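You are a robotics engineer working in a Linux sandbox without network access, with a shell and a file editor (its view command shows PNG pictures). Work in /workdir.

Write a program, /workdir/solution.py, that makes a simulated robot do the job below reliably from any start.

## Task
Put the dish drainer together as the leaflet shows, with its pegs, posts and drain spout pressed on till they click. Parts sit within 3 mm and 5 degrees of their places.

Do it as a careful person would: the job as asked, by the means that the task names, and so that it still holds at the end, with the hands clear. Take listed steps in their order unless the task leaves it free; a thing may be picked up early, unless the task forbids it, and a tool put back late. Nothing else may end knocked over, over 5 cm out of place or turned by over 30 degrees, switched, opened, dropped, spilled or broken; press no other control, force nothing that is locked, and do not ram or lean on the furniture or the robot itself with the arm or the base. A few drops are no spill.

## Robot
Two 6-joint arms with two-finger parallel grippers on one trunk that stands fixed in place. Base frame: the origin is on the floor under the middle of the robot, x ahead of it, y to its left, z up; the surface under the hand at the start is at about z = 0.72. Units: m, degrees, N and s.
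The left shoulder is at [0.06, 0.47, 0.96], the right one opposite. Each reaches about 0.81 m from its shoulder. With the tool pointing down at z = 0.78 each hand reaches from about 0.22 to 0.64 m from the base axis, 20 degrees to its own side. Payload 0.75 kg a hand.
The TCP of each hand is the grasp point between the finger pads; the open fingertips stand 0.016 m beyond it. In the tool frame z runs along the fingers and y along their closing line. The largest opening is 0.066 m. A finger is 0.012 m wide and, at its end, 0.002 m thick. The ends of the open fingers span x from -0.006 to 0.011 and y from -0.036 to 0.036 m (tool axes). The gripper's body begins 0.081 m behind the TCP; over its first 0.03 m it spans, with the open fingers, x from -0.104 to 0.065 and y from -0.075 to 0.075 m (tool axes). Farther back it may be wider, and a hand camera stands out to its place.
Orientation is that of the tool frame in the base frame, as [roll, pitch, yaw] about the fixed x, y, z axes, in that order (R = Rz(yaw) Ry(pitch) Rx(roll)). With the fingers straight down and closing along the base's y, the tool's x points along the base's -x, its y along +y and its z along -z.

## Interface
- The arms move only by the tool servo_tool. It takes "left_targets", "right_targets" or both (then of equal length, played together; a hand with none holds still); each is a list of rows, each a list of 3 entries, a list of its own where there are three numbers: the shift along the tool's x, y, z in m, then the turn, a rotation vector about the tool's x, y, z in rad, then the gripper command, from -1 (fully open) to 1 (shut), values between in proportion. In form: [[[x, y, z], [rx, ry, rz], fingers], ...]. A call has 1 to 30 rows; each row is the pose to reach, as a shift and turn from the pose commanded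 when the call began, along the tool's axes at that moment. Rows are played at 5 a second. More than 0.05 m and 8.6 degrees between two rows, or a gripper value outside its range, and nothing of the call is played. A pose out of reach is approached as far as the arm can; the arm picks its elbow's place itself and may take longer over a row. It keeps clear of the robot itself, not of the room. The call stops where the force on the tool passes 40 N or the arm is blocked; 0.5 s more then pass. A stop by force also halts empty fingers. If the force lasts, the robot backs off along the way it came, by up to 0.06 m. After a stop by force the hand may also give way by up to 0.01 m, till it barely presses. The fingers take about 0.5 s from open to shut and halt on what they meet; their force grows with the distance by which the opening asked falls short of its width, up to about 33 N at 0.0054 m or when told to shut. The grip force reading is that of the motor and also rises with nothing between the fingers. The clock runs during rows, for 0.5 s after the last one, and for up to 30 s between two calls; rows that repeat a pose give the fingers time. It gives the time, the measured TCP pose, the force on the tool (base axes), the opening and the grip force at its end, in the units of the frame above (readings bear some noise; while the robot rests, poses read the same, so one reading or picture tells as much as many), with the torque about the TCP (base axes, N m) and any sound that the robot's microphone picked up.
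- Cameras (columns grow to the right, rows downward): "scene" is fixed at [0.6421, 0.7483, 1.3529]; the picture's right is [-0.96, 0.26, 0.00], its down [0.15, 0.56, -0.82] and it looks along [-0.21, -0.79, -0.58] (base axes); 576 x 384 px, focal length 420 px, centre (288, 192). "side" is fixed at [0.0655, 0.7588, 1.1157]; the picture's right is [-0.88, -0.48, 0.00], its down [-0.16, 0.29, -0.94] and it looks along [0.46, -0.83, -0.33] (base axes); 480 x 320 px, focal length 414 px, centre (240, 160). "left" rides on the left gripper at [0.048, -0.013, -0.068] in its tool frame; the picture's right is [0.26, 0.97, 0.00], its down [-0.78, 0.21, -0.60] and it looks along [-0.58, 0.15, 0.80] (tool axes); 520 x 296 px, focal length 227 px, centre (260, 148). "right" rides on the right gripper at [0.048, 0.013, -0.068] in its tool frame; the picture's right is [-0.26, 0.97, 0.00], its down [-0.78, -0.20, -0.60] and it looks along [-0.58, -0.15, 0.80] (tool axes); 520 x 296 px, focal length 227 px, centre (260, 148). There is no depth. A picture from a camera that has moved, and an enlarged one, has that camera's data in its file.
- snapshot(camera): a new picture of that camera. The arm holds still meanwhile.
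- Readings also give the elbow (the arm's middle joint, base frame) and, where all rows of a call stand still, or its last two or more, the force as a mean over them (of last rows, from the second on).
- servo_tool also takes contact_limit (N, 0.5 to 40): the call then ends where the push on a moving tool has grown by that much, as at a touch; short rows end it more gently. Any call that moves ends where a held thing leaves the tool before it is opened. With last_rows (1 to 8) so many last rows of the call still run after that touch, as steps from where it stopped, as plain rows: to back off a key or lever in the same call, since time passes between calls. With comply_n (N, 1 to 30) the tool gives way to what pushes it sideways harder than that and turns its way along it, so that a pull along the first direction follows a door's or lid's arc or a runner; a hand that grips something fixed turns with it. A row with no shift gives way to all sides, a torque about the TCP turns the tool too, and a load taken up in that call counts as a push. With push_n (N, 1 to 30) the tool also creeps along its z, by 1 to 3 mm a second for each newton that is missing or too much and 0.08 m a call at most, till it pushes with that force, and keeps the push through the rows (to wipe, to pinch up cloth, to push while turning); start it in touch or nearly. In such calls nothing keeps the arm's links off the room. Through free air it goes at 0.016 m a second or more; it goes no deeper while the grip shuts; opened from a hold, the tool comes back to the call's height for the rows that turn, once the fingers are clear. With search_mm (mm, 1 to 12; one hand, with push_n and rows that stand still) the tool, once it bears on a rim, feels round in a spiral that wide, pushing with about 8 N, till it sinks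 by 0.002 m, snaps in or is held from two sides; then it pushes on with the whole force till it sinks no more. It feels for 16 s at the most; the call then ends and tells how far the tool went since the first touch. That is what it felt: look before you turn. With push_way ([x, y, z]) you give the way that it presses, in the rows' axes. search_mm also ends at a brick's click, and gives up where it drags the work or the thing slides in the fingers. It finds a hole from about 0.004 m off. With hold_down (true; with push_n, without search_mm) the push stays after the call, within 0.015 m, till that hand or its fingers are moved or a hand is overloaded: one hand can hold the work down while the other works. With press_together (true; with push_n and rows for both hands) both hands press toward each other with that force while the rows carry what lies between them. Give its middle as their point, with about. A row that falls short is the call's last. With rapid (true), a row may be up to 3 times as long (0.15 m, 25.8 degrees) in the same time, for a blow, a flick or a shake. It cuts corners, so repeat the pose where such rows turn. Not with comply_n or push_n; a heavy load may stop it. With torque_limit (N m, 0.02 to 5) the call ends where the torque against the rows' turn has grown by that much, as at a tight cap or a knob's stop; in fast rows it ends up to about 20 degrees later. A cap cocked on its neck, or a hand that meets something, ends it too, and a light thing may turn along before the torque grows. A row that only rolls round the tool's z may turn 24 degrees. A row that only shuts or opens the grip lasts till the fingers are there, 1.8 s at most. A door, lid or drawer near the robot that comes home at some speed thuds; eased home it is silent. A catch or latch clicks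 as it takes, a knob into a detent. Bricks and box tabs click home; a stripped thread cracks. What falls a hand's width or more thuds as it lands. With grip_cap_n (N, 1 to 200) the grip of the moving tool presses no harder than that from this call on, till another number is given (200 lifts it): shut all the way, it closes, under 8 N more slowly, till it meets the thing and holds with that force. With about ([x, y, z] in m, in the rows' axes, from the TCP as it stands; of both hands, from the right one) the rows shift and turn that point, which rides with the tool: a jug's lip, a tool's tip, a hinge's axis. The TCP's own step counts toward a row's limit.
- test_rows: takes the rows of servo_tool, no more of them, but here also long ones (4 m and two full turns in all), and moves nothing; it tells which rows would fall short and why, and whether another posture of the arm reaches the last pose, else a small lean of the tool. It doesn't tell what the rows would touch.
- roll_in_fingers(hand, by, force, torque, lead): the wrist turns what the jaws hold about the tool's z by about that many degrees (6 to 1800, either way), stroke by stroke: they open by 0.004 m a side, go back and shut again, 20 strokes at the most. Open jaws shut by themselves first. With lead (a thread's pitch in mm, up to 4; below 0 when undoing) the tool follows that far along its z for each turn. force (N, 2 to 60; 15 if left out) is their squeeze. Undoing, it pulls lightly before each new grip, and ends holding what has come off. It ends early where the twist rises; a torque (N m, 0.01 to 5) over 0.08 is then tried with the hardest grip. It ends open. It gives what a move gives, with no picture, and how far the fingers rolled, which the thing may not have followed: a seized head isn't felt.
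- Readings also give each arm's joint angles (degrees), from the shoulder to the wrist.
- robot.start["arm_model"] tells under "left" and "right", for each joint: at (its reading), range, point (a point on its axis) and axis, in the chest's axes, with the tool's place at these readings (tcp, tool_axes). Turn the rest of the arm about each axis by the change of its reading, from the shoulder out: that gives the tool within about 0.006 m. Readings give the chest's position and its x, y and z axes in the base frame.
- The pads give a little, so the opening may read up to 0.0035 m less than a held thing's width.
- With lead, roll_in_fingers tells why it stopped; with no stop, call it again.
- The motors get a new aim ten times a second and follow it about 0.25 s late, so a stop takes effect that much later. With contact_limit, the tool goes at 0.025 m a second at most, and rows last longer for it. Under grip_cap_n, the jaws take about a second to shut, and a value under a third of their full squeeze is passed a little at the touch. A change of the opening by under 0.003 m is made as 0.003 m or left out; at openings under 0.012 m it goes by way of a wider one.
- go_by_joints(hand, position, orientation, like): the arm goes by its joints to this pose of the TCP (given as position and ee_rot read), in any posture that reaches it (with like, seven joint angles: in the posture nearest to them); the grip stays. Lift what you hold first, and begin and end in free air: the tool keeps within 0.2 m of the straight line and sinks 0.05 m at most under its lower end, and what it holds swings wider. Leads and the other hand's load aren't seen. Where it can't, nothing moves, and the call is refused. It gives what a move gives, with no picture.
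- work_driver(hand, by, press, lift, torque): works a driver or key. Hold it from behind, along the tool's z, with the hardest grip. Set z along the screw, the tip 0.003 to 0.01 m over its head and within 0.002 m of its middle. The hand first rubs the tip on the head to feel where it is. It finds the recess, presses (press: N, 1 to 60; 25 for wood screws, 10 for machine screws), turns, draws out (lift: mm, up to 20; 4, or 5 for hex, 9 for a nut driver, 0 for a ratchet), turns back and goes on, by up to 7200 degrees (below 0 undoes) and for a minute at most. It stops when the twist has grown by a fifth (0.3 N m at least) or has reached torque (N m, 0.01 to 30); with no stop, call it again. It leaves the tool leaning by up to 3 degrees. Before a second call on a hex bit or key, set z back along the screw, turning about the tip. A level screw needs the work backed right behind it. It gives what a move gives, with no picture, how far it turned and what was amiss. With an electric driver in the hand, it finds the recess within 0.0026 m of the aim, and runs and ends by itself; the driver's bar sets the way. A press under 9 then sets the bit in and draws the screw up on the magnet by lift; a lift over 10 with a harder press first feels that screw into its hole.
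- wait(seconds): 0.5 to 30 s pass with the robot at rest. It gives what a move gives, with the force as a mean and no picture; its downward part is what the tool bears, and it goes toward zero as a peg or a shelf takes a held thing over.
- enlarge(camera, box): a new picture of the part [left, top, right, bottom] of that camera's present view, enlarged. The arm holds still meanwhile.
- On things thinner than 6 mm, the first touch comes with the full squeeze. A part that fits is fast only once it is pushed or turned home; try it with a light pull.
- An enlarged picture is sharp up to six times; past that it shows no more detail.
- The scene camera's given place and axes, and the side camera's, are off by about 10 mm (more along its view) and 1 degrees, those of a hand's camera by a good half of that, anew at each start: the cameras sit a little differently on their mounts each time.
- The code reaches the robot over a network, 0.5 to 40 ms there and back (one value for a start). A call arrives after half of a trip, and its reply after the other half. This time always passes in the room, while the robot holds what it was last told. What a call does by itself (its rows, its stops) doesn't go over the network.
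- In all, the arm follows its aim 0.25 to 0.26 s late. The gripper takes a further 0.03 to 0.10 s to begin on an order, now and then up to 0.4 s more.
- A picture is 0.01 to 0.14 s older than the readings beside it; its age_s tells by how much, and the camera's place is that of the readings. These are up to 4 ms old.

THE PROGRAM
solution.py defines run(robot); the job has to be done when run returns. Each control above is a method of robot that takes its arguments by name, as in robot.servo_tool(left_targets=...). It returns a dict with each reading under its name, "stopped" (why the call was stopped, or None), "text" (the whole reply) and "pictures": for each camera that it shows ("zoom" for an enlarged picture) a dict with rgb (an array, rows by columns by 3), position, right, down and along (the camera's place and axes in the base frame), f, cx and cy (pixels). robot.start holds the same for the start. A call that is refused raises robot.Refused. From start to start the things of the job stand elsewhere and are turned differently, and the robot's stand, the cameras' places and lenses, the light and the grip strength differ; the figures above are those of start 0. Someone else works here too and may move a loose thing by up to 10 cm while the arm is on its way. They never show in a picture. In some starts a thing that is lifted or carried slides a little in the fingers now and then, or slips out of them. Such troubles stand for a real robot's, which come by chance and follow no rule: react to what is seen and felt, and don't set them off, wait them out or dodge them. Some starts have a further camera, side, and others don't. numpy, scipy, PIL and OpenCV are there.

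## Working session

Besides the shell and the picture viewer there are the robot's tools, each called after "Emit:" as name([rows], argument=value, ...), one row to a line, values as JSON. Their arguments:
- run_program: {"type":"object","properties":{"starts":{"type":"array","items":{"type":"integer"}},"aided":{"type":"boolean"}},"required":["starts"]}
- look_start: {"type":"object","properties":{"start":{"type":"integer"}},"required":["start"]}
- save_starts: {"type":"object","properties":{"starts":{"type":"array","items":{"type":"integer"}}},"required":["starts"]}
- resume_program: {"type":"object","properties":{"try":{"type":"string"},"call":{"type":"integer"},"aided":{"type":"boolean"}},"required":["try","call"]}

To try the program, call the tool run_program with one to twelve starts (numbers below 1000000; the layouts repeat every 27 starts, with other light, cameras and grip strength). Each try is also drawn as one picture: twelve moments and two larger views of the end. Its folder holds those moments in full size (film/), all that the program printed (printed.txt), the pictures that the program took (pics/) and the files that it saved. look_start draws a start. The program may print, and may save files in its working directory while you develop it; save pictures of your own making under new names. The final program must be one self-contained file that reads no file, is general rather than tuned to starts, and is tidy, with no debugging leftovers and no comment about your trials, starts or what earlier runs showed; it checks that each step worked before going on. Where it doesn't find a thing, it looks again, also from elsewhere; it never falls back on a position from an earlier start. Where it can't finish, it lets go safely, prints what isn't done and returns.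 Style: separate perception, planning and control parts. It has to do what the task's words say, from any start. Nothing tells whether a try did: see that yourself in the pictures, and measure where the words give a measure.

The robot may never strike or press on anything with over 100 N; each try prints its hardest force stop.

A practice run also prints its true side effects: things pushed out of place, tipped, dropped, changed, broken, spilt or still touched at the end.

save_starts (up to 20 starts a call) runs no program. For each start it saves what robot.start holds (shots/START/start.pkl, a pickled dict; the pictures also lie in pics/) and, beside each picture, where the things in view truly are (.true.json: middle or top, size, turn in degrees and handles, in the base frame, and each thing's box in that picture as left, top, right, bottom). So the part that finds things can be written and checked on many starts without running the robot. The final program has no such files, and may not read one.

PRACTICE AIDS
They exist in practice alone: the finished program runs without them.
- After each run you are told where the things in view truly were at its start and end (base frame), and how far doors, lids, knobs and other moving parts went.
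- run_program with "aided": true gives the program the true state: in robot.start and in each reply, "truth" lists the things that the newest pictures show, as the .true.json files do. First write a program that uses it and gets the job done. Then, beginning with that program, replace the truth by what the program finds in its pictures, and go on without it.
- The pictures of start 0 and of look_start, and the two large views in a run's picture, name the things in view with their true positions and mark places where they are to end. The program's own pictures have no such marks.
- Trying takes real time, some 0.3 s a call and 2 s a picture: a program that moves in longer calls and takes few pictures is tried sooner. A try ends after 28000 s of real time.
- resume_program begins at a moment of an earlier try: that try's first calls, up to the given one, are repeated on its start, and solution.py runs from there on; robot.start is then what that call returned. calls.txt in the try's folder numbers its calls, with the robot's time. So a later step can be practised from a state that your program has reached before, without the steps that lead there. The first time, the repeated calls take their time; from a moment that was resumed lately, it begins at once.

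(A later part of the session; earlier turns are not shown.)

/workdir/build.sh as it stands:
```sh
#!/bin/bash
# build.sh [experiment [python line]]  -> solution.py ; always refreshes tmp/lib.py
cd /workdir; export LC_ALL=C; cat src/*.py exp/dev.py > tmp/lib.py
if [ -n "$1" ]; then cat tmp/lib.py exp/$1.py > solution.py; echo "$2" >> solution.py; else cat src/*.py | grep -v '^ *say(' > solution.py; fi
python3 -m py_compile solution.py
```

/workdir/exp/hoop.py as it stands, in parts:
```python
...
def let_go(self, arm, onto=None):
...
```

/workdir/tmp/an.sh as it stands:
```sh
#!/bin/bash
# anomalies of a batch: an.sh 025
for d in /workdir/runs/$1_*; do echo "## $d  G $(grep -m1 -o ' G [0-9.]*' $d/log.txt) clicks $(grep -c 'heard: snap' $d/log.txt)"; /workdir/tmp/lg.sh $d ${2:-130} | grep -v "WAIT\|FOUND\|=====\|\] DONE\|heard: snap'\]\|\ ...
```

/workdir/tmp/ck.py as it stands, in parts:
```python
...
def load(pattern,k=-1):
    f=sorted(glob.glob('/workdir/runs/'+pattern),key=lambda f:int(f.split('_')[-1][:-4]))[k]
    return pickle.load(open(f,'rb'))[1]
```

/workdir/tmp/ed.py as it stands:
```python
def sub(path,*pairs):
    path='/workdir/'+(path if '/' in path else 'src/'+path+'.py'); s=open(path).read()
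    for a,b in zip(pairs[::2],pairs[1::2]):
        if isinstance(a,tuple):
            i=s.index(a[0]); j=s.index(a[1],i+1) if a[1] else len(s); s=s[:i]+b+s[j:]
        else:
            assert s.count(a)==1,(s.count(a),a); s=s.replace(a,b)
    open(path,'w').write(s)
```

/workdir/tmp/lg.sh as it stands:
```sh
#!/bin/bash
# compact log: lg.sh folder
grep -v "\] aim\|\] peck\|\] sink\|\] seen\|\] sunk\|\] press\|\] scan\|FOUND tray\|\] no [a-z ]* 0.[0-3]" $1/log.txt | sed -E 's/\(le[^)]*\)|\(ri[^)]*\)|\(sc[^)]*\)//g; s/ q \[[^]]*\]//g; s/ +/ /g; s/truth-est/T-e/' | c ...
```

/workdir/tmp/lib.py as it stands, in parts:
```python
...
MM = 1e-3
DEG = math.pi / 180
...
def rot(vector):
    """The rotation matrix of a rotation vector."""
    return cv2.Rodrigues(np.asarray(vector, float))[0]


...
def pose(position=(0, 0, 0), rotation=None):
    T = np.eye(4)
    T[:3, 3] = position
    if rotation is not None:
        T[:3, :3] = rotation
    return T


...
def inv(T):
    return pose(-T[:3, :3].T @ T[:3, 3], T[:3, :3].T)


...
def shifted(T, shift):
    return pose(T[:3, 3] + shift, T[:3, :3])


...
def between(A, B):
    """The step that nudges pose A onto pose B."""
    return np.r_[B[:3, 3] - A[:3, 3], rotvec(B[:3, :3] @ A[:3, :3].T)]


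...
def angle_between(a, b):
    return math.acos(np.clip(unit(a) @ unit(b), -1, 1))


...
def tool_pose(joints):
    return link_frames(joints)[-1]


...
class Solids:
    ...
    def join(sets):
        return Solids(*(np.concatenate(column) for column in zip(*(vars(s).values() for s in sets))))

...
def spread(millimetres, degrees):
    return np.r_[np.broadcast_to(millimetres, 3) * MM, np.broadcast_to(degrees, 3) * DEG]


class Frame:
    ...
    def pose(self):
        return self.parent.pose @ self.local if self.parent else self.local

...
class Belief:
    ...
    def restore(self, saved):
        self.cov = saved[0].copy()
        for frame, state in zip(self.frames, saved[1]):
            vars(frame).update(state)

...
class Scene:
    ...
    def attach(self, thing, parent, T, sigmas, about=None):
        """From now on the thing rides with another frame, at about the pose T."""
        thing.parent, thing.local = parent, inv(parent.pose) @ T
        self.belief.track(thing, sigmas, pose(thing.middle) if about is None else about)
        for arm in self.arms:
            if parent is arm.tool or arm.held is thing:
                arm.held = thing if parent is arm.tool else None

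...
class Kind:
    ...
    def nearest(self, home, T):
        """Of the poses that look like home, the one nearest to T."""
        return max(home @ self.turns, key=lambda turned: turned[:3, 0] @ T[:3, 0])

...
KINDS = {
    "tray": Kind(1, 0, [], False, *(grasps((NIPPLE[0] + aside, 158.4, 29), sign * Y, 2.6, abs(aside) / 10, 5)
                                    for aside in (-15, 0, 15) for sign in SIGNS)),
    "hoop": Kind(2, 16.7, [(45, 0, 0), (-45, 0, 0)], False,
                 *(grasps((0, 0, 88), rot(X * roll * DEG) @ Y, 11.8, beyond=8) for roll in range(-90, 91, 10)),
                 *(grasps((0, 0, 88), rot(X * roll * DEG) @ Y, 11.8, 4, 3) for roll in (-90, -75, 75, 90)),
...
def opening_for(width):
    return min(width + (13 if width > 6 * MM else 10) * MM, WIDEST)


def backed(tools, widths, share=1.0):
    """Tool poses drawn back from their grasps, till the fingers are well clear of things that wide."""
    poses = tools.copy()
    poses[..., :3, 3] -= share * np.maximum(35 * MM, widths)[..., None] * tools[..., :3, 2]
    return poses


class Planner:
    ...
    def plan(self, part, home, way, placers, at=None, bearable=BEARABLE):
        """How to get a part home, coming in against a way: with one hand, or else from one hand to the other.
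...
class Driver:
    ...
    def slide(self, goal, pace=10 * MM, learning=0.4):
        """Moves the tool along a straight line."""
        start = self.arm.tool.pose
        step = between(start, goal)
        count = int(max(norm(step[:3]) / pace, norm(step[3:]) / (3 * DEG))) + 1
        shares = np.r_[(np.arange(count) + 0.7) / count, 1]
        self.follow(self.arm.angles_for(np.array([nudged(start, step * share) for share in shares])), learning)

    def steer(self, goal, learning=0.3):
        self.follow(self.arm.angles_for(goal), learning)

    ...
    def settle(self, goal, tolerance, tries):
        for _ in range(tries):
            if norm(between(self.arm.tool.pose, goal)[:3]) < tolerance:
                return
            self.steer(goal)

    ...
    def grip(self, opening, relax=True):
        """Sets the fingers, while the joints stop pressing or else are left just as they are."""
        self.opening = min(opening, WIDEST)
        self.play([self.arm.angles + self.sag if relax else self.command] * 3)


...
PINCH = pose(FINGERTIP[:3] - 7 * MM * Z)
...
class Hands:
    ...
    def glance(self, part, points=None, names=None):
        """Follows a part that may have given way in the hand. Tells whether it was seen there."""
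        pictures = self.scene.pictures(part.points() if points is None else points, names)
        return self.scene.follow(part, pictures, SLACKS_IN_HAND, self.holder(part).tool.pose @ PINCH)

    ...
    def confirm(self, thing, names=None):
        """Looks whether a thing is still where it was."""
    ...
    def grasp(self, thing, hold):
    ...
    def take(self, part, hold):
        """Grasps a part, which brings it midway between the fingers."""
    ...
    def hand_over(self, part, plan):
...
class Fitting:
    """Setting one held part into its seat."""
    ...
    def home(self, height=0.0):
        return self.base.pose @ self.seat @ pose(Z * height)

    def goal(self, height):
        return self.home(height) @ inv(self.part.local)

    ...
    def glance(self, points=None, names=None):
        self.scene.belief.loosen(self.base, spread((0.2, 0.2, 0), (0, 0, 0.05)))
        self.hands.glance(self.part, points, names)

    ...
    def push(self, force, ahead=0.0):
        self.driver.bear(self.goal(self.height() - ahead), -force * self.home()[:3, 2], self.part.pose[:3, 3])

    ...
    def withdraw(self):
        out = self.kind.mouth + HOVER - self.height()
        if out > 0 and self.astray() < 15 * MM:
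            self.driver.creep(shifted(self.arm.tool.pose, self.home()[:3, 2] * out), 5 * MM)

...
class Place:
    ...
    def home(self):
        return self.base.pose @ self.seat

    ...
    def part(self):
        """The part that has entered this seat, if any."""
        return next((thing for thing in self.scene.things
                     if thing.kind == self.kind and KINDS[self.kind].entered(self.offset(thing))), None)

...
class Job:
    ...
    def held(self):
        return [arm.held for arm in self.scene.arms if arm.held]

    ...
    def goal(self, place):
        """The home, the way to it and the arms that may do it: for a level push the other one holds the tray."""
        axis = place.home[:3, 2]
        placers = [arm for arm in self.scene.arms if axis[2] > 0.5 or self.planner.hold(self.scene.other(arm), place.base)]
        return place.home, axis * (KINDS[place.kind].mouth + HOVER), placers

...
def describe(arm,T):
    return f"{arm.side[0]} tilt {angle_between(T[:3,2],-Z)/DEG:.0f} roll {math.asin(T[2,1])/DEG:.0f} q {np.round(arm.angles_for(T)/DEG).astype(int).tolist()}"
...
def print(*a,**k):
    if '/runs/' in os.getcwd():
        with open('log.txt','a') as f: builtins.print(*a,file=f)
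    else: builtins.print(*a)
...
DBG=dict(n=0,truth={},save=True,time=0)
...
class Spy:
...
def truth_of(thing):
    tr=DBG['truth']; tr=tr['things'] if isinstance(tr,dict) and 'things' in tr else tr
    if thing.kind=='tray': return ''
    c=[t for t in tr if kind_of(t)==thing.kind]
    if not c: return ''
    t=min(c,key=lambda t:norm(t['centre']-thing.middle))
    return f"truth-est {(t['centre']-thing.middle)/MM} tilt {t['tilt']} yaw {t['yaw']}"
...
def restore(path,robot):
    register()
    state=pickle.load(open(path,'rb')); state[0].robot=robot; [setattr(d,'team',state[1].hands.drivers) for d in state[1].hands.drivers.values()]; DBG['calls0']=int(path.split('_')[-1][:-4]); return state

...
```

```bash
cd /workdir; cat > tmp/hp.sh <<'E'
#!/bin/bash
grep "^----\| shut \| ajar \|DONE hoop\|YET hoop\|Trace\|Error\|Trying" /workdir/runs/$1/log.txt | sed -E 's/^\[[^]]*\] //; s/G [-0-9.]* w ([0-9]*)\.. F \[[^]]*\] off/\1/; s/\[[^]]*\] \[ *([-0-9.]*) .*/\1/' | tr '\n' ';' | sed -E 's/(DONE hoop [-0-9.]*|YET hoop [-0-9.]*);/\1\n/g; s/ajar //g; s/shut [0-9]*/s/g'
E
chmod +x tmp/hp.sh; tmp/hp.sh 034_start132
```

```text
---- 2;s -2.1;s -2.09;s -1.69;14 -4.38;14 -4.53;14 -4.58;14 -4.49;14 -4.56;14 -4.61;14 -4.64;14 -4.63;14 -4.66;14 -4.65;NOT YET hoop -4.6
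---- 1;s 0.61;7 0.4;14 3.34;9 0.23;15 -0.07;DONE hoop -0.07
---- 0;s 0.66;s 0.86;s 0.61;14 0.7;14 -0.48;23 -0.24;NOT YET hoop -4.99
---- 2;s -1.53;s -1.77;s -1.84;13 -0.12;23 -3.35;13 0.78;13 0.83;13 0.77;13 0.69;13 0.52;23 -0.16;DONE hoop -0.11
---- 1;s 0.01;13 0.35;23 -4.23;13 -0.2;23 1.29;13 0.1;23 -4.98;13 -1.18;13 -1.71;13 0.37;23 -3.45;DONE hoop -0.06
---- 0;s -0.26;14 -0.48;23 -1.88;14 -1.91;14 -1.89;14 -1.73;14 -0.38;23 2.67;14 -0.61;23 -0.47;DONE hoop 0.
---- 2;s -0.34;13 -0.34;23 2.88;13 -0.47;23 2.19;13 -2.15;13 -2.19;13 -2.13;13 -2.02;13 -0.24;23 -3.68;NOT YET hoop -5.03
---- 1;s -0.41;14 -1.98;14 -0.2;23 -0.08;DONE hoop -0.17
---- 0;s -0.02;13 0.26;23 -0.07;DONE hoop -0.13
---- 2;s -0.44;13 -0.35;23 0.17;DONE hoop -0.05
---- 1;s 0.14;13 -0.38;23 1.77;13 -0.09;23 1.98;13 0.21;23 -3.1;13 0.26;23 -3.32;13 1.7;13 0.16;DONE hoop 2.46
---- 0;s 0.35;11 -0.36;21 4.19;11 0.53;22 -2.53;11 0.01;22 -3.23;11 -0.8;11 -0.53;22 -0.75;11 -0.56;DONE hoop -0.33
```

```bash
cd /workdir/tmp; python3 - <<'E'
from ed import sub
sub('n_skill',('    def balance(self):','    def withdraw(self):'),'','''        if self.part.kind == "hoop":
            self.balance()
        else:
            self.hands.let_go(self.arm, self.base)
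''','''        self.hands.let_go(self.arm, self.base)
''',('    def back_off(self','    def hand_over('),'''    def let_go(self, arm, onto=None):
        """Opens little by little, so that a part settles between the fingers, and backs away."""
        driver, width = self.drivers[arm], arm.width
        if arm.held:
            driver.grip(driver.opening)
            for gap in (3.3 * MM, 6.6 * MM):
                driver.grip(width + gap, relax=False)
            self.scene.attach(arm.held, onto or self.scene.table, arm.held.pose, spread(1, 2))
        driver.grip(opening_for(width))
        driver.slide(backed(arm.tool.pose, width), 7 * MM)

''')
E
cd ..; sed -i 's/range(12)/range(18)/' exp/hoop.py; ./build.sh hoop "RESUME='/workdir/runs/031_start132/ck_2hoop_523.pkl'"
```

```text
(no output)
```

Emit:
resume_program(try="031_start132", call=523, aided=true)

```text
start 132: the program ran to its end; ended at 1143 s after 732 calls; force stops 0; side effects: none; picture: runs/035_start132/film.png
truly, at the start (base frame, m): plate hoop middle [0.49, 0.33, 0.775], turned -90.0 degrees; plate hoop middle [0.49, 0.298, 0.775], turned -90.0 degrees; plate hoop middle [0.49, 0.266, 0.775], turned -90.0 degrees; plate hoop middle [0.49, 0.234, 0.775], turned -90.0 degrees; cutlery cup middle [0.617, 0.342, 0.757], turned -48.0 degrees; orange divider middle [0.35, 0.33, 0.774], turned -90.0 degrees; side rail middle [0.28, 0.067, 0.726], turned -87.0 degrees; side rail middle [0.589, -0.018, 0.726], turned -84.0 degrees; yellow tumbler peg middle [0.484, -0.268, 0.778], turned -90.0 degrees; yellow tumbler peg middle [0.484, -0.32, 0.778], turned -90.0 degrees; yellow tumbler peg middle [0.484, -0.372, 0.778], turned -90.0 degrees; white corner post middle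 [0.536, -0.242, 0.772], turned -90.0 degrees; white corner post middle [0.536, -0.294, 0.772], turned -90.0 degrees; white corner post middle [0.536, -0.346, 0.772], turned -90.0 degrees; white corner post middle [0.536, -0.398, 0.772], turned -90.0 degrees; grey drain spout middle [0.584, -0.35, 0.73], turned -180.0 degrees
truly, at the end (base frame, m): plate hoop middle [0.49, 0.33, 0.775], turned -90.0 degrees; plate hoop middle [0.44, 0.077, 0.783], turned 90.0 degrees; plate hoop middle [0.44, 0.046, 0.783], turned 90.0 degrees; plate hoop middle [0.44, 0.014, 0.783], turned 90.0 degrees; cutlery cup middle [0.617, 0.342, 0.757], turned -48.0 degrees; orange divider middle [0.35, 0.33, 0.774], turned -90.0 degrees; side rail middle [0.28, 0.067, 0.726], turned -87.0 degrees; side rail middle [0.589, -0.018, 0.726], turned -84.0 degrees; yellow tumbler peg middle [0.484, -0.268, 0.778], turned -90.0 degrees; yellow tumbler peg middle [0.484, -0.32, 0.778], turned -90.0 degrees; yellow tumbler peg middle [0.484, -0.372, 0.778], turned -90.0 degrees; white corner post middle [0.536, -0.242, 0.772], turned -90.0 degrees; white corner post middle [0.536, -0.294, 0.772], turned -90.0 degrees; white corner post middle [0.536, -0.346, 0.772], turned -90.0 degrees; white corner post middle [0.536, -0.398, 0.772], turned -90.0 degrees; grey drain spout middle [0.584, -0.35, 0.73], turned -180.0 degrees
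```

```bash
cd /workdir; tmp/hp.sh 035_start132 | tr '\n' ' '
```

```text
---- 2;NOT YET hoop -3.65 ---- 1;DONE hoop 3.1 ---- 0;DONE hoop -1.7 ---- 2;NOT YET hoop -3.35 ---- 1;NOT YET hoop 3.46 ---- 0;DONE hoop -0.07 ---- 2;DONE hoop -0.11 ---- 1;DONE hoop -0.1 ---- 0;DONE hoop -0.11 ---- 2;DONE hoop -1.5 ---- 1;DONE hoop -0.11 ---- 0;DONE hoop -0.11 ---- 2;DONE hoop -0.01 ---- 1;DONE hoop -0.21 ---- 0;DONE hoop -0.15 ---- 2;DONE hoop -1.89 ---- 1;DONE hoop -0.17 ---- 0;DONE hoop -0.16 
```

```bash
cd /workdir; ./build.sh main "MAXT=10"
```

```text
(no output)
```

Emit:
run_program(starts=[135,137,138,139,142,147], aided=true)

```text
start 135: the program ran to its end; ended at 1435 s after 1680 calls; force stops 0; side effects: none; picture: runs/036_start135/film.png
truly, at the start (base frame, m): plate hoop middle [0.54, 0.28, 0.775], turned -90.0 degrees; plate hoop middle [0.54, 0.248, 0.775], turned -90.0 degrees; plate hoop middle [0.54, 0.216, 0.775], turned -90.0 degrees; plate hoop middle [0.54, 0.184, 0.775], turned -90.0 degrees; cutlery cup middle [0.423, 0.39, 0.757], turned 16.0 degrees; orange divider middle [0.4, 0.28, 0.774], turned -90.0 degrees; side rail middle [0.341, -0.214, 0.726], turned -87.0 degrees; side rail middle [0.637, -0.077, 0.726], turned -93.0 degrees; yellow tumbler peg middle [0.534, -0.318, 0.778], turned -90.0 degrees; yellow tumbler peg middle [0.534, -0.37, 0.778], turned -90.0 degrees; yellow tumbler peg middle [0.534, -0.422, 0.778], turned -90.0 degrees; white corner post middle [0.586, -0.292, 0.772], turned -90.0 degrees; white corner post middle [0.586, -0.344, 0.772], turned -90.0 degrees; white corner post middle [0.586, -0.396, 0.772], turned -90.0 degrees; white corner post middle [0.586, -0.448, 0.772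], turned -90.0 degrees; grey drain spout middle [0.469, -0.248, 0.73], turned -5.0 degrees
truly, at the end (base frame, m): plate hoop middle [0.491, -0.032, 0.783], turned -90.0 degrees; plate hoop middle [0.491, 0.0, 0.783], turned -90.0 degrees; plate hoop middle [0.491, 0.032, 0.783], turned -90.0 degrees; plate hoop middle [0.492, 0.064, 0.783], turned -90.0 degrees; cutlery cup middle [0.525, -0.156, 0.773], turned 90.0 degrees; orange divider middle [0.525, -0.156, 0.786], turned -90.0 degrees; side rail middle [0.581, -0.046, 0.831], turned -90.0 degrees; side rail middle [0.402, -0.045, 0.831], turned -90.0 degrees; yellow tumbler peg middle [0.531, -0.08, 0.791], turned -106.0 degrees; yellow tumbler peg middle [0.451, -0.08, 0.791], turned -120.0 degrees; yellow tumbler peg middle [0.451, -0.154, 0.791], turned -75.0 degrees; white corner post middle [0.582, 0.099, 0.798], turned -45.0 degrees; white corner post middle [0.402, 0.099, 0.798], turned -101.0 degrees; white corner post middle [0.581, -0.191, 0.798], turned -138.0 degrees; white corner post middle [0.401, -0.191, 0.798], turned -113.0 degrees; grey drain spout middle [0.446, -0.235, 0.743], turned 180.0 degrees

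start 137: the program ran to its end; ended at 1831 s after 2104 calls; force stops 0; side effects: none; picture: runs/036_start137/film.png
truly, at the start (base frame, m): plate hoop middle [0.54, 0.28, 0.775], turned -90.0 degrees; plate hoop middle [0.54, 0.248, 0.775], turned -90.0 degrees; plate hoop middle [0.54, 0.216, 0.775], turned -90.0 degrees; plate hoop middle [0.54, 0.184, 0.775], turned -90.0 degrees; cutlery cup middle [0.441, 0.163, 0.757], turned 2.0 degrees; orange divider middle [0.4, 0.28, 0.774], turned -90.0 degrees; side rail middle [0.324, -0.107, 0.726], turned -93.0 degrees; side rail middle [0.655, 0.108, 0.726], turned -91.0 degrees; yellow tumbler peg middle [0.534, -0.318, 0.778], turned -90.0 degrees; yellow tumbler peg middle [0.534, -0.37, 0.778], turned -90.0 degrees; yellow tumbler peg middle [0.534, -0.422, 0.778], turned -90.0 degrees; white corner post middle [0.586, -0.292, 0.772], turned -90.0 degrees; white corner post middle [0.586, -0.344, 0.772], turned -90.0 degrees; white corner post middle [0.586, -0.396, 0.772], turned -90.0 degrees; white corner post middle [0.586, -0.448, 0.772], turned -90.0 degrees; grey drain spout middle [0.411, -0.327, 0.73], turned -149.0 degrees
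truly, at the end (base frame, m): plate hoop middle [0.49, -0.035, 0.783], turned -90.0 degrees; plate hoop middle [0.49, -0.002, 0.783], turned -90.0 degrees; plate hoop middle [0.49, 0.03, 0.783], turned -90.0 degrees; plate hoop middle [0.49, 0.061, 0.783], turned -90.0 degrees; cutlery cup middle [0.524, -0.158, 0.773], turned -90.0 degrees; orange divider middle [0.523, -0.158, 0.786], turned -90.0 degrees; side rail middle [0.58, -0.048, 0.831], turned 90.0 degrees; side rail middle [0.4, -0.048, 0.831], turned -90.0 degrees; yellow tumbler peg middle [0.53, -0.082, 0.791], turned -106.0 degrees; yellow tumbler peg middle [0.45, -0.082, 0.791], turned -180.0 degrees; yellow tumbler peg middle [0.45, -0.156, 0.791], turned -105.0 degrees; white corner post middle [0.58, 0.097, 0.798], turned -45.0 degrees; white corner post middle [0.4, 0.097, 0.798], turned -104.0 degrees; white corner post middle [0.58, -0.193, 0.798], turned -170.0 degrees; white corner post middle [0.4, -0.193, 0.798], turned -120.0 degrees; grey drain spout middle [0.444, -0.237, 0.743], turned 180.0 degrees

start 138: the program ran to its end; ended at 1415 s after 1634 calls; force stops 0; side effects: none; picture: runs/036_start138/film.png
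truly, at the start (base frame, m): plate hoop middle [0.49, 0.33, 0.775], turned -90.0 degrees; plate hoop middle [0.49, 0.298, 0.775], turned -90.0 degrees; plate hoop middle [0.49, 0.266, 0.775], turned -90.0 degrees; plate hoop middle [0.49, 0.234, 0.775], turned -90.0 degrees; cutlery cup middle [0.59, 0.285, 0.757], turned -110.0 degrees; orange divider middle [0.35, 0.33, 0.774], turned -90.0 degrees; side rail middle [0.295, -0.047, 0.726], turned -94.0 degrees; side rail middle [0.597, -0.02, 0.726], turned -92.0 degrees; yellow tumbler peg middle [0.484, -0.268, 0.778], turned -90.0 degrees; yellow tumbler peg middle [0.484, -0.32, 0.778], turned -90.0 degrees; yellow tumbler peg middle [0.484, -0.372, 0.778], turned -90.0 degrees; white corner post middle [0.536, -0.242, 0.772], turned -90.0 degrees; white corner post middle [0.536, -0.294, 0.772], turned -90.0 degrees; white corner post middle [0.536, -0.346, 0.772], turned -90.0 degrees; white corner post middle [0.536, -0.398, 0.772], turned -90.0 degrees; grey drain spout middle [0.356, -0.359, 0.73], turned -108.0 degrees
truly, at the end (base frame, m): plate hoop middle [0.44, 0.111, 0.783], turned 90.0 degrees; plate hoop middle [0.44, 0.079, 0.783], turned 90.0 degrees; plate hoop middle [0.44, 0.046, 0.783], turned 90.0 degrees; plate hoop middle [0.441, 0.015, 0.783], turned 90.0 degrees; cutlery cup middle [0.474, -0.109, 0.773], turned 90.0 degrees; orange divider middle [0.474, -0.109, 0.786], turned -90.0 degrees; side rail middle [0.531, 0.001, 0.831], turned -90.0 degrees; side rail middle [0.35, 0.001, 0.831], turned -90.0 degrees; yellow tumbler peg middle [0.481, -0.033, 0.791], turned -149.0 degrees; yellow tumbler peg middle [0.401, -0.033, 0.791], turned -165.0 degrees; yellow tumbler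 peg middle [0.401, -0.107, 0.792], turned -75.0 degrees; white corner post middle [0.53, 0.146, 0.798], turned -75.0 degrees; white corner post middle [0.35, 0.146, 0.798], turned -90.0 degrees; white corner post middle [0.531, -0.144, 0.798], turned -105.0 degrees; white corner post middle [0.351, -0.144, 0.798], turned -75.0 degrees; grey drain spout middle [0.396, -0.188, 0.743], turned -180.0 degrees

start 139: the program ran to its end; ended at 1575 s after 1756 calls; force stops 0; side effects: none; picture: runs/036_start139/film.png
truly, at the start (base frame, m): plate hoop middle [0.49, 0.28, 0.775], turned -90.0 degrees; plate hoop middle [0.49, 0.248, 0.775], turned -90.0 degrees; plate hoop middle [0.49, 0.216, 0.775], turned -90.0 degrees; plate hoop middle [0.49, 0.184, 0.775], turned -90.0 degrees; cutlery cup middle [0.564, 0.377, 0.757], turned -40.0 degrees; orange divider middle [0.35, 0.28, 0.774], turned -90.0 degrees; side rail middle [0.277, -0.028, 0.726], turned -87.0 degrees; side rail middle [0.598, -0.122, 0.726], turned -83.0 degrees; yellow tumbler peg middle [0.484, -0.318, 0.778], turned -90.0 degrees; yellow tumbler peg middle [0.484, -0.37, 0.778], turned -90.0 degrees; yellow tumbler peg middle [0.484, -0.422, 0.778], turned -90.0 degrees; white corner post middle [0.536, -0.292, 0.772], turned -90.0 degrees; white corner post middle [0.536, -0.344, 0.772], turned -90.0 degrees; white corner post middle [0.536, -0.396, 0.772], turned -90.0 degrees; white corner post middle [0.536, -0.448, 0.772], turned -90.0 degrees; grey drain spout middle [0.376, -0.294, 0.73], turned -55.0 degrees
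truly, at the end (base frame, m): plate hoop middle [0.439, -0.035, 0.783], turned -90.0 degrees; plate hoop middle [0.439, 0.06, 0.783], turned 90.0 degrees; plate hoop middle [0.439, 0.028, 0.783], turned 90.0 degrees; plate hoop middle [0.44, -0.003, 0.783], turned 90.0 degrees; cutlery cup middle [0.473, -0.159, 0.773], turned -90.0 degrees; orange divider middle [0.473, -0.16, 0.786], turned -90.0 degrees; side rail middle [0.529, -0.05, 0.831], turned 90.0 degrees; side rail middle [0.349, -0.049, 0.831], turned -90.0 degrees; yellow tumbler peg middle [0.479, -0.083, 0.791], turned -104.0 degrees; yellow tumbler peg middle [0.399, -0.083, 0.791], turned -150.0 degrees; yellow tumbler peg middle [0.399, -0.157, 0.791], turned 90.0 degrees; white corner post middle [0.529, 0.096, 0.798], turned -108.0 degrees; white corner post middle [0.349, 0.096, 0.798], turned -151.0 degrees; white corner post middle [0.529, -0.194, 0.798], turned -150.0 degrees; white corner post middle [0.349, -0.194, 0.798], turned -127.0 degrees; grey drain spout middle [0.394, -0.239, 0.743], turned -180.0 degrees

start 142: the program ran to its end; ended at 1689 s after 1941 calls; force stops 0; side effects: none; picture: runs/036_start142/film.png
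truly, at the start (base frame, m): plate hoop middle [0.54, 0.28, 0.775], turned -90.0 degrees; plate hoop middle [0.54, 0.248, 0.775], turned -90.0 degrees; plate hoop middle [0.54, 0.216, 0.775], turned -90.0 degrees; plate hoop middle [0.54, 0.184, 0.775], turned -90.0 degrees; cutlery cup middle [0.43, 0.166, 0.757], turned -76.0 degrees; orange divider middle [0.4, 0.28, 0.774], turned -90.0 degrees; side rail middle [0.334, 0.02, 0.726], turned -92.0 degrees; side rail middle [0.655, 0.166, 0.726], turned 101.0 degrees; yellow tumbler peg middle [0.534, -0.318, 0.778], turned -90.0 degrees; yellow tumbler peg middle [0.534, -0.37, 0.778], turned -90.0 degrees; yellow tumbler peg middle [0.534, -0.422, 0.778], turned -90.0 degrees; white corner post middle [0.586, -0.292, 0.772], turned -90.0 degrees; white corner post middle [0.586, -0.344, 0.772], turned -90.0 degrees; white corner post middle [0.586, -0.396, 0.772], turned -90.0 degrees; white corner post middle [0.586, -0.448, 0.772], turned -90.0 degrees; grey drain spout middle [0.441, -0.263, 0.73], turned -114.0 degrees
truly, at the end (base frame, m): plate hoop middle [0.49, -0.035, 0.783], turned -90.0 degrees; plate hoop middle [0.49, -0.003, 0.783], turned -90.0 degrees; plate hoop middle [0.49, 0.029, 0.783], turned -90.0 degrees; plate hoop middle [0.49, 0.059, 0.783], turned -90.0 degrees; cutlery cup middle [0.524, -0.159, 0.773], turned -90.0 degrees; orange divider middle [0.524, -0.159, 0.786], turned -90.0 degrees; side rail middle [0.58, -0.05, 0.831], turned -90.0 degrees; side rail middle [0.399, -0.049, 0.831], turned 90.0 degrees; yellow tumbler peg middle [0.53, -0.083, 0.791], turned -135.0 degrees; yellow tumbler peg middle [0.45, -0.083, 0.791], turned -45.0 degrees; yellow tumbler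 peg middle [0.45, -0.157, 0.791], turned -120.0 degrees; white corner post middle [0.4, 0.096, 0.798], turned -30.0 degrees; white corner post middle [0.58, -0.194, 0.798], turned 177.0 degrees; white corner post middle [0.4, -0.194, 0.798], turned -135.0 degrees; white corner post middle [0.58, 0.096, 0.798], turned -60.0 degrees; grey drain spout middle [0.445, -0.238, 0.743], turned -1.0 degrees

start 147: the program ran to its end; ended at 1675 s after 1871 calls; force stops 0; side effects: none; picture: runs/036_start147/film.png
truly, at the start (base frame, m): plate hoop middle [0.49, 0.38, 0.775], turned -90.0 degrees; plate hoop middle [0.49, 0.348, 0.775], turned -90.0 degrees; plate hoop middle [0.49, 0.316, 0.775], turned -90.0 degrees; plate hoop middle [0.49, 0.284, 0.775], turned -90.0 degrees; cutlery cup middle [0.352, 0.475, 0.757], turned -86.0 degrees; orange divider middle [0.35, 0.38, 0.774], turned -90.0 degrees; side rail middle [0.294, 0.05, 0.726], turned -84.0 degrees; side rail middle [0.591, 0.042, 0.726], turned -97.0 degrees; yellow tumbler peg middle [0.484, -0.218, 0.778], turned -90.0 degrees; yellow tumbler peg middle [0.484, -0.27, 0.778], turned -90.0 degrees; yellow tumbler peg middle [0.484, -0.322, 0.778], turned -90.0 degrees; white corner post middle [0.536, -0.192, 0.772], turned -90.0 degrees; white corner post middle [0.536, -0.244, 0.772], turned -90.0 degrees; white corner post middle [0.536, -0.296, 0.772], turned -90.0 degrees; white corner post middle [0.536, -0.348, 0.772], turned -90.0 degrees; grey drain spout middle [0.347, -0.185, 0.73], turned -101.0 degrees
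truly, at the end (base frame, m): plate hoop middle [0.439, 0.159, 0.783], turned -90.0 degrees; plate hoop middle [0.439, 0.127, 0.783], turned -90.0 degrees; plate hoop middle [0.439, 0.095, 0.783], turned 90.0 degrees; plate hoop middle [0.439, 0.065, 0.783], turned -90.0 degrees; cutlery cup middle [0.472, -0.06, 0.773], turned -90.0 degrees; orange divider middle [0.472, -0.061, 0.786], turned -90.0 degrees; side rail middle [0.528, 0.049, 0.831], turned -90.0 degrees; side rail middle [0.349, 0.049, 0.831], turned -90.0 degrees; yellow tumbler peg middle [0.479, 0.015, 0.791], turned 45.0 degrees; yellow tumbler peg middle [0.399, 0.016, 0.791], turned 13.0 degrees; yellow tumbler peg middle [0.398, -0.058, 0.791], turned -121.0 degrees; white corner post middle [0.53, 0.194, 0.798], turned -1.0 degrees; white corner post middle [0.35, 0.195, 0.798], turned -32.0 degrees; white corner post middle [0.528, -0.096, 0.798], turned 59.0 degrees; white corner post middle [0.348, -0.095, 0.798], turned 90.0 degrees; grey drain spout middle [0.393, -0.139, 0.743], turned -1.0 degrees
```

```bash
cd /workdir; cp -r src tmp/src_036; tmp/an.sh 036 130 22 | grep -v " scan "
```

```text
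## /workdir/runs/036_start135  G  G 29.3 clicks 8
[352s L48] follow hoop [0.28, 0.74] True
[352s L48] NOT YET hoop [-0.14 -0.82 0.11] [-4.96 0. -0.11] T-e [ 4.93 1.99 -0.29] tilt 5 yaw -90.0
[374s L54] NOT YET hoop [-0.07 -0.82 0.15] [-5.1 0.03 -0.01] T-e [ 4.96 2.1 -0.27] tilt 5 yaw -90.0
[396s L60] NOT YET hoop [-0.04 -0.94 0.15] [-5.3 -0.04 -0.03] T-e [ 5.01 2.15 -0.26] tilt 5 yaw -90.0
[717s L130] follow hoop [0.3, 0.6] True
[1352s L253] SLID rail [-0.3 -0.49 -0.42] [ 3.6 0.13 -0.24] lift
The drainer is put together.
real 2418.7473146915436
## /workdir/runs/036_start137  G  G 33.2 clicks 8
[208s L13] follow hoop [0.43, 0.59] True
[220s L15] NOT YET hoop [ 0.07 0.87 -0.12] [ 5.11 -0.09 0.11] T-e [ 2. -0.28 -1.99] tilt 5 yaw -90.0
[322s L34] SLID hoop [0.29 0.37 0.97] [-5.09 -0.54 -0.14] approach
[326s L35] SLID hoop [-0.52 1.47 3.13] [-3.5 0.11 -0. ] enter
[1035s L177] follow hoop [0.36, 0.64] True
[1072s L184] follow hoop [0.26, 0.66] True
[1122s L189] NOT YET hoop [ 0.15 -0.82 -0.22] [-4.94 0.14 0.02] T-e [ 4.86 1.14 -1.87] tilt 5 yaw -90.0
[1148s L195] follow hoop [0.41, 0.67] True
[1148s L195] NOT YET hoop [ 0.09 1.11 -0.2 ] [5.37 0.16 0.09] T-e [ 5.25 1.62 -1.88] tilt 5 yaw -90.0
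[1182s L201] NOT YET hoop [-0.01 -0.69 -0.1 ] [-4.99 0.2 0.09] T-e [ 5.35 0.83 -1.93] tilt 5 yaw -90.0
[1488s L267] follow hoop [0.42, 0.61] True
[1528s L272] NOT YET hoop [0.15 1.43 0.18] [ 5.35 -0.05 0.19] T-e [ 4.34 2.2 -2.36] tilt 5 yaw -90.0
[1731s L307] SLID rail [-0.12 -1.85 1.49] [11.41 -0.48 0.23] lift
The drainer is put together.
real 3072.1259961128235
## /workdir/runs/036_start138  G  G 30.1 clicks 8
[73s L1] no peg board 0.45 17s
[712s L114] follow hoop [0.43, 0.69] True
The drainer is put together.
real 2534.2955074310303
## /workdir/runs/036_start139  G  G 30.0 clicks 8
[268s L20] SLID hoop [ 0.13 0.54 -2.48] [0.94 2.6 0.28] lift
[365s L37] NOT YET hoop [-0.06 0.74 0.09] [ 4.7 -0.14 -0.01] T-e [-4.47 0.46 1.11] tilt 5 yaw 90.0
[798s L123] SLID divider [-0. -0.02 0.72] [-3.67 -0.06 -0.21] hand_over
[976s L153] follow hoop [0.39, 0.72] True
[1081s L174] follow hoop [0.38, 0.65] True
[1343s L234] follow rail [0.02, 0.51] True
Trying again: the fingers missed the rail
[1507s L254] SLID rail [ 0.14 0.12 -0.73] [-1.77 3.12 0.18] approach
The drainer is put together.
real 2658.655809879303
## /workdir/runs/036_start142  G  G 25.7 clicks 8
[280s L28] NOT YET hoop [-0.04 0.71 0.04] [ 4.77 0.18 -0.05] T-e [-1.46 -3.8 0.81] tilt 5 yaw -90.0
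[319s L34] NOT YET hoop [-0.17 0.25 0.01] [ 4.23 0.18 -0.08] T-e [-1.15 -2.95 0.43] tilt 4 yaw -90.0
[342s L41] follow hoop [0.29, 0.67] True
[342s L41] NOT YET hoop [-0.25 0.41 -0.05] [ 4.22 0.19 -0.06] T-e [-1.3 -2.93 0.22] tilt 4 yaw -90.0
[538s L88] follow hoop [0.35, 0.69] True
[577s L93] NOT YET hoop [ 0.92 -0.43 -1.07] [ 4.17 -0.6 -0.14] T-e [-2.17 -3.08 1.44] tilt 5 yaw -90.0
[1068s L187] follow hoop [0.33, 0.58] True
[1068s L188] follow hoop [0.14, 0.69] True
[1130s L201] NOT YET hoop [ 1.17 -7.25 0.12] [-4.57 -0.58 -0.07] T-e [-0.7 0.4 1.02] tilt 0 yaw -90.0
[1541s L289] SLID rail [0. 0.29 0.88] [ 3.92 -0.12 0.32] lift
The drainer is put together.
real 2847.487890958786
## /workdir/runs/036_start147  G  G 33.2 clicks 8
[380s L50] NOT YET hoop [ 0.02 -0.54 -0.06] [-3.75 0.11 0.17] T-e [ 1.45 0.55 -0.71] tilt 4 yaw -90.0
[911s L150] follow hoop [0.48, 0.68] True
[964s L155] NOT YET hoop [-0.19 -0.98 -0.06] [-5. -0.01 0.01] T-e [ 0.5 -1.78 -0.45] tilt 5 yaw -90.0
[990s L161] NOT YET hoop [-0.12 -1. -0.08] [-5.22 -0. 0.03] T-e [ 0.83 -1.61 -0.45] tilt 5 yaw -90.0
[1281s L218] follow hoop [0.42, 0.67] True
[1331s L224] follow hoop [0.4, 0.67] True
[1331s L224] NOT YET hoop [-0.13 -1.06 -0.08] [-5.32 0.06 0.01] T-e [ 1.34 1.17 -0.59] tilt 5 yaw -90.0
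[1360s L230] follow hoop [0.43, 0.66] True
[1360s L230] NOT YET hoop [-0.14 -0.99 -0.08] [-5.26 0.03 0.06] T-e [ 1.46 0.97 -0.61] tilt 5 yaw -90.0
[1383s L236] NOT YET hoop [-0.01 0.69 -0.13] [ 4.87 -0.17 -0.15] T-e [ 1.51 1.27 -0.66] tilt 5 yaw -90.0
[1586s L276] SLID rail [ 0.56 -0.64 -0.76] [ 5. -0. -0.07] lift
The drainer is put together.
real 2781.079154253006
```

View /workdir/runs/036_start137/film.png

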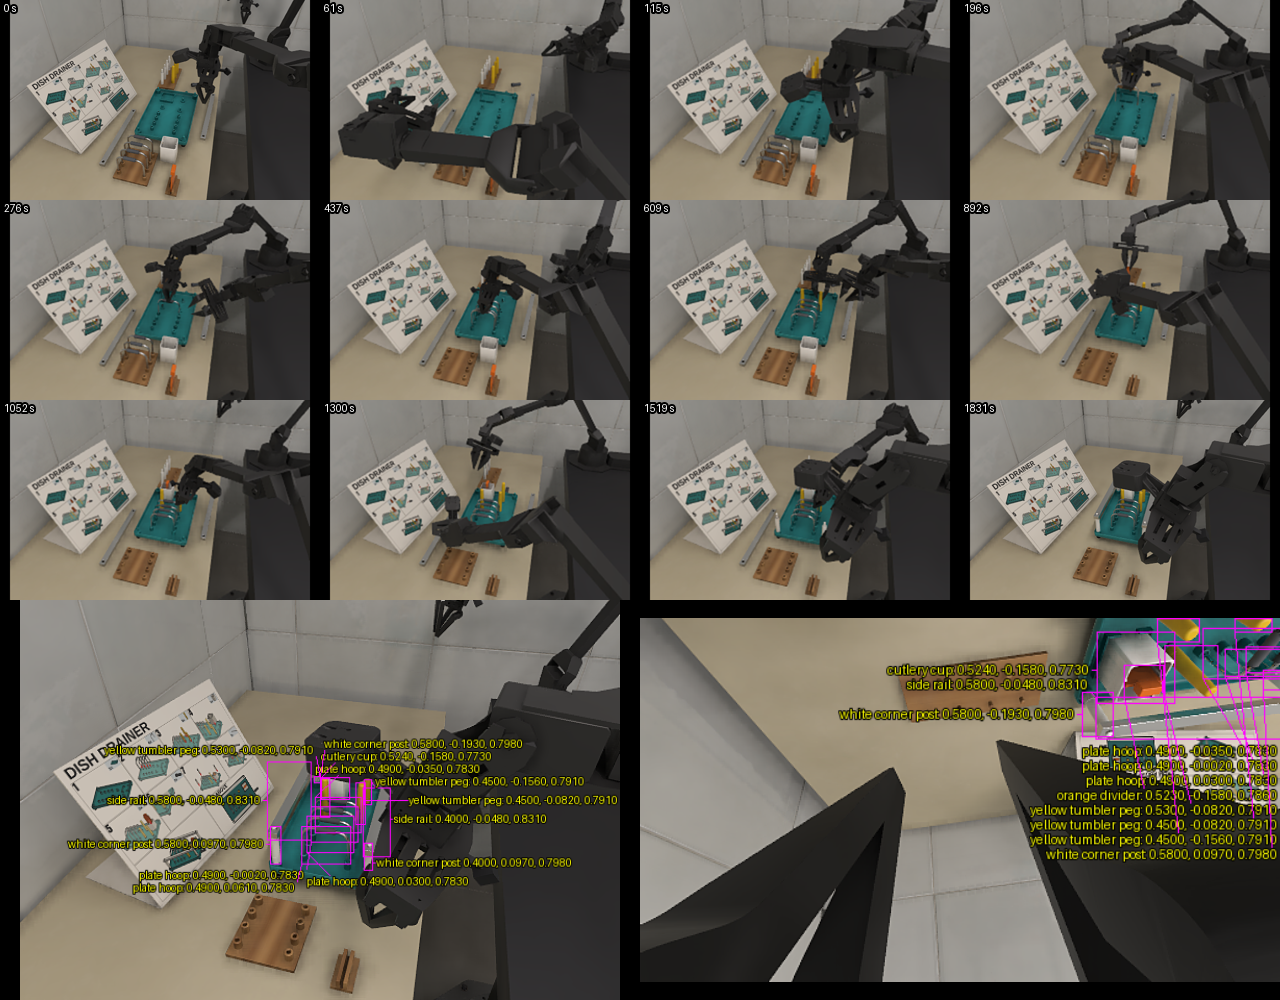

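```bash
cd /workdir/tmp; cat > hs.py <<'E'
from lib import *
import sys,glob
rows=[]
for d in sorted(sum((glob.glob(f'/workdir/runs/{a}_*') for a in sys.argv[1:]),[])):
    try: P=pickle.load(open(d+'/plays.pkl','rb'))
    except Exception: continue
    res=[(float(m[1]),float(m[2])) for l in open(d+'/log.txt') if (m:=re.match(r'\[(\d+)s L\d+\] (?:DONE|NOT YET) hoop \[[^]]*\] \[ *([-0-9.]+)',l))]
    ws=[(float(m[1]),float(m[2])) for l in open(d+'/log.txt') if (m:=re.match(r'\[(\d+)s L\d+\] sunk G [0-9.]+ w ([0-9.]+)',l))]
    for side in ('left','right'):
        S=[p for p in P if p['side']==side]
        for i,(a,b) in enumerate(zip(S,S[1:-1])):
            if a['held']=='hoop' and not b['held']:
                r=[x for x in res if 0<x[0]-a['t']<12]
                if not r: continue
                T=tool_pose(a['q']); w=[x[1] for x in ws if x[0]<a['t']][-1]
                n=0
                while S[i-n]['held']=='hoop': n+=1
                tip=lambda q:(tool_pose(q)@PINCH)[:3,3]
                rows.append((w>8,round(abs(math.asin(T[2,1]))/DEG),round(angle_between(T[:3,2],-Z)/DEG),side[0],'re' if n<9 else 'in',r[0][1],d[-3:],round(a['t']),(tip(S[i+2]['q'])-tip(a['q']))@T[:3,1]/MM*np.sign(T[1,1]),T[1,2]))
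for w in (True,False):
  for lo,hi in ((0,8),(8,15),(15,25),(25,35),(35,90)):
    R=[r for r in rows if r[0]==w and lo<=r[1]<hi]
    if R: print(w,lo,hi,len(R),'fail',sum(abs(r[5])>3.6 for r in R),' '.join(f"{r[3]}{r[4][0]}{r[5]:.0f}({r[8]:.0f})" for r in R))
E
python3 hs.py 036; python3 hs.py 025 026 027 031 | cut -c1-30; grep -B8 -A22 "1130s L201" ../runs/036_start142/log.txt | grep -v " aim \| sink " | cut -c1-190
```

```text
True 0 8 22 fail 8 li-5(0) lr0(1) li0(-0) li0(-2) li-0(-3) li-3(-1) lr0(-1) li5(-1) lr-0(3) li-0(1) li2(1) li2(1) li-2(-1) li-0(-2) li-0(0) li-4(-1) lr-5(-0) lr-5(-0) lr-2(-1) lr-5(1) lr-5(-0) lr5(1)
True 8 15 8 fail 1 li-0(1) li0(-0) ri-2(-3) rr-5(-0) li0(-3) li-2(0) lr-0(2) li2(-0)
True 15 25 14 fail 7 li-0(2) li-0(-0) lr-5(-1) lr-5(-1) lr3(-1) li5(-0) li0(1) li2(1) li5(-1) lr4(-2) lr4(-1) lr2(-3) lr-5(-1) lr0(-3)
True 25 35 2 fail 0 li-2(-3) rr2(1)
False 0 8 10 fail 4 lr2(-2) rr-5(0) rr5(-2) rr0(-2) rr5(1) rr-0(-0) ri-0(-1) lr-0(2) rr4(-2) rr-0(-2)
True 0 8 68 fail 10 li0(1) li0
True 8 15 37 fail 7 lr-0(2) lr
True 15 25 19 fail 7 lr5(-2) l
True 25 35 6 fail 4 rr0(1) li5
True 35 90 4 fail 1 rr0(-3) li
False 0 8 8 fail 2 li-0(0) lr-
[1048s L183] press 12.0 0.1 [3.1 1.8 2.4] G 26.1 w 16.0 F [  1. -11.  -2.] off [0.01 0.05 0.41] [-0.35  0.34 -0.23] sup 0.74 truth-est [-2.74 -1.97  0.79] tilt 90 yaw 0.0
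[1058s L184] follow spout [0.71, 0.74] True
[1068s L185] DONE spout [ 0.25 -0.06 -0.02] [ 0.02 -0.12 -0.11] truth-est [-3.58 -2.83 -0.21] tilt 90 yaw 0.0
[1068s L187] follow hoop [0.33, 0.58] True
[1068s L188] follow hoop [0.14, 0.69] True
[1093s L192] sunk G 25.7 w 5.1 F [-2.  3. -0.] off [0.06 0.66 0.83] [ 4.04  0.17 -0.08] sup 0.67 truth-est [-0.73 -3.46  1.11] tilt 4 yaw -90.0
[1104s L193] DONE hoop [-0.32  0.16 -0.03] [-0.01  0.08 -0.29] truth-est [-0.2  -3.27  0.87] tilt 0 yaw -90.0
[1119s L200] sunk G 26.5 w 10.6 F [-6.  4.  0.] off [-0.38  1.18  0.49] [ 5.16  0.37 -0.  ] sup 0.73 truth-est [ 0.09 -3.06  1.7 ] tilt 5 yaw -90.0
[1130s L201] follow hoop [0.63, 0.67] True
[1130s L201] NOT YET hoop [ 1.17 -7.25  0.12] [-4.57 -0.58 -0.07] truth-est [-0.7   0.4   1.02] tilt 0 yaw -90.0
[1130s L202] ===== hoop 0 l tilt 12 roll 5 q [-47, 48, 60, 6, 60, 136] at [0, 0, 88] -> l tilt 10 roll 0 q [-48, 51, 53, 9, 67, 135]
[1174s L209] peck G 26.3 w 10.6 F [ 10. -10.  -2.] off [-0.11 -1.79 16.3 ] [ 0.05 -0.2  -0.3 ] sup 0.65 truth-est [ 0.25 -2.21  0.66] tilt 0 yaw -90.0
[1174s L210] seen G 26.3 w 10.6 F [ 10. -10.  -2.] off [ 0.31 -1.31 16.11] [ 0.28 -0.33 -0.32] sup 0.67 truth-est [-0.02 -2.48  0.86] tilt 0 yaw -90.0
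[1181s L211] peck G 26.3 w 10.6 F [ 1. -2.  2.] off [-0.09 -0.4  17.  ] [-0.04 -0.03 -0.12] sup 0.61 truth-est [ 0.16 -2.63  0.98] tilt 1 yaw -90.0
[1182s L211] peck G 26.2 w 10.6 F [ 0. -0.  2.] off [ 0.21 -0.55 15.6 ] [-0.11 -0.14 -0.11] sup 0.61 truth-est [-0.06 -2.54  1.38] tilt 1 yaw -90.0
[1182s L211] peck G 25.8 w 10.9 F [ 0. -1.  2.] off [ 0.56 -0.83 12.79] [-0.19 -0.2  -0.03] sup 0.61 truth-est [-0.37 -2.32  1.18] tilt 0 yaw -90.0
[1182s L212] seen G 25.8 w 10.9 F [ 0. -1.  2.] off [ 0.66  0.07 12.8 ] [ 0.4  -0.28  0.01] sup 0.69 truth-est [-0.35 -2.75  1.18] tilt 0 yaw -90.0
[1188s L213] sunk G 25.8 w 10.9 F [-2.  2.  0.] off [-0.03 -0.35  0.65] [-0.18  0.08 -0.06] sup 0.67 truth-est [-0.12 -2.75  1.33] tilt 1 yaw -90.0
[1198s L214] DONE hoop [ 0.23 -0.09  0.02] [ 1.58  0.1  -0.13] truth-est [-0.46 -2.63  0.94] tilt 2 yaw -90.0
[1198s L216] ===== post 10 r tilt 50 roll 1 q [-16, 56, 74, 59, 68, 57] at [0, 1, 23] >> r tilt 54 roll 3 q [37, 24, 106, 84, 40, 65] | l tilt 36 roll -3 q [-53, 32, 69, -25, 50, -123] at [0
```

```bash
cd /workdir; ls runs/036_start135/ck_*hoop* runs/036_start142/ck_*hoop* | tr '\n' ' '; cat > exp/hoop2.py <<'E'
RESUME=None
def run(robot):
    robot=Spy(robot); DBG['truth']=robot.start.get('truth',[]); t0=time.time(); DBG['save']=False
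    try:
        job=restore(RESUME,robot)[1]; H=job.hands; sc=job.scene; rng=np.random.default_rng(1)
        for pi in PLACES:
            place=job.places[pi]; part=place.part; H.confirm(part); goal=job.goal(place)
            hold=job.planner.plan(part,*goal).first; arm=hold.arm; d=H.drivers[arm]
            print('====',describe(arm,part.pose@hold.grasp),hold.width)
            H.take(part,hold); seat=inv(place.base.pose)@KINDS['hoop'].nearest(goal[0],part.pose)
            def state():
                e=between(pose(),inv(place.base.pose@seat)@part.pose); return f"y {e[1]/MM:.1f} z {e[2]/MM:.1f} t {-e[3]/DEG:.1f}"
            for k in range(N*len(VARIANTS)):
                v=VARIANTS[k%len(VARIANTS)]; F=Fitting(H,part,place.base,seat); s=rng.choice([-1,1])
                d.steer(F.home()@pose((0,-s*.0008,0),rot(-X*s*4.5*DEG))@hold.grasp,0.2); d.grip(0.0); w=arm.width
                F.glance(names=[arm.side])
                if 'L' in v:
                    d.settle(F.goal(1.5*MM),0.8*MM,3); d.steer(F.goal(0.3*MM),0)
                elif 'H' in v:
                    d.settle(F.goal(1.2*MM),0.7*MM,4)
                else: F.push(0)
                if 'S' in v: d.settle(F.goal(0),0.7*MM,3)
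                if 'R' in v: d.grip(0.0)
                F.glance(names=[arm.side]); s0=state()
                if 'a' in v: d.grip(w+5.5*MM)
                if 'b' in v: d.grip(w+3.3*MM,False); d.grip(w+6.6*MM,False)
                if 'c' in v: d.grip(w+5*MM,False)
                sc.attach(part,place.base,part.pose,spread(0.5,2),part.pose)
                d.grip(opening_for(w),'n' not in v); H.confirm(part,[arm.side])
                print('RES',v,s,s0,'->',state(),truth_of(part).split(']')[-1],flush=True)
                d.steer(part.pose@hold.grasp,0.2); d.grip(0.0)
                pinch,aimed=arm.tool.pose@PINCH,part.pose@hold.grasp@PINCH; c=pinch[:3,1]
                sc.attach(part,arm.tool,shifted(part.pose,c*(c@(pinch-aimed)[:3,3])),spread((1.5,0.4,1.5),(2,3,2)),pinch)
            Fitting(H,part,place.base,seat).push(0); H.let_go(arm,place.base)
    except Exception:
        import traceback; print(traceback.format_exc())
    print('real',time.time()-t0)
E
cat > tmp/hr.py <<'E'
import sys,glob,collections
R=collections.defaultdict(list)
for a in sys.argv[1:]:
    for l in open(glob.glob(f'/workdir/runs/{a}_*')[0]+'/log.txt'):
        if l.startswith('RES'): w=l.split(); R[w[1]].append((float(w[4]),float(w[6]),float(w[8]),float(w[15]),int(w[17])))
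        elif not ('follow' in l or 'WAIT' in l): print(l.strip()[:150])
for v,r in R.items(): print(v,len(r),'fail',sum(x[4]>3 for x in r),'up',sum(x[4]<1 for x in r),' '.join(f"{x[2]:.1f}>{x[3]:.0f}" for x in r))
E
```

```text
runs/036_start135/ck_0hoop_158.pkl runs/036_start135/ck_1hoop_227.pkl runs/036_start135/ck_2hoop_294.pkl runs/036_start135/ck_3hoop_365.pkl runs/036_start135/ck_3hoop_435.pkl runs/036_start135/ck_3hoop_469.pkl runs/036_start135/ck_3hoop_504.pkl runs/036_start135/ck_3hoop_893.pkl runs/036_start142/ck_0hoop_201.pkl runs/036_start142/ck_1hoop_271.pkl runs/036_start142/ck_1hoop_343.pkl runs/036_start142/ck_1hoop_381.pkl runs/036_start142/ck_1hoop_415.pkl runs/036_start142/ck_1hoop_670.pkl runs/036_start142/ck_1hoop_702.pkl runs/036_start142/ck_2hoop_1248.pkl runs/036_start142/ck_2hoop_454.pkl runs/036_start142/ck_3hoop_1281.pkl runs/036_start142/ck_3hoop_1309.pkl runs/036_start142/ck_3hoop_521.pkl 
```

```bash
cd /workdir; ./build.sh hoop2 "RESUME='/workdir/runs/036_start135/ck_3hoop_435.pkl'; PLACES=[3,1]; N=8; VARIANTS=['a','Rb','La','Hcn','SRcn','Hbn']"
```

```text
(no output)
```

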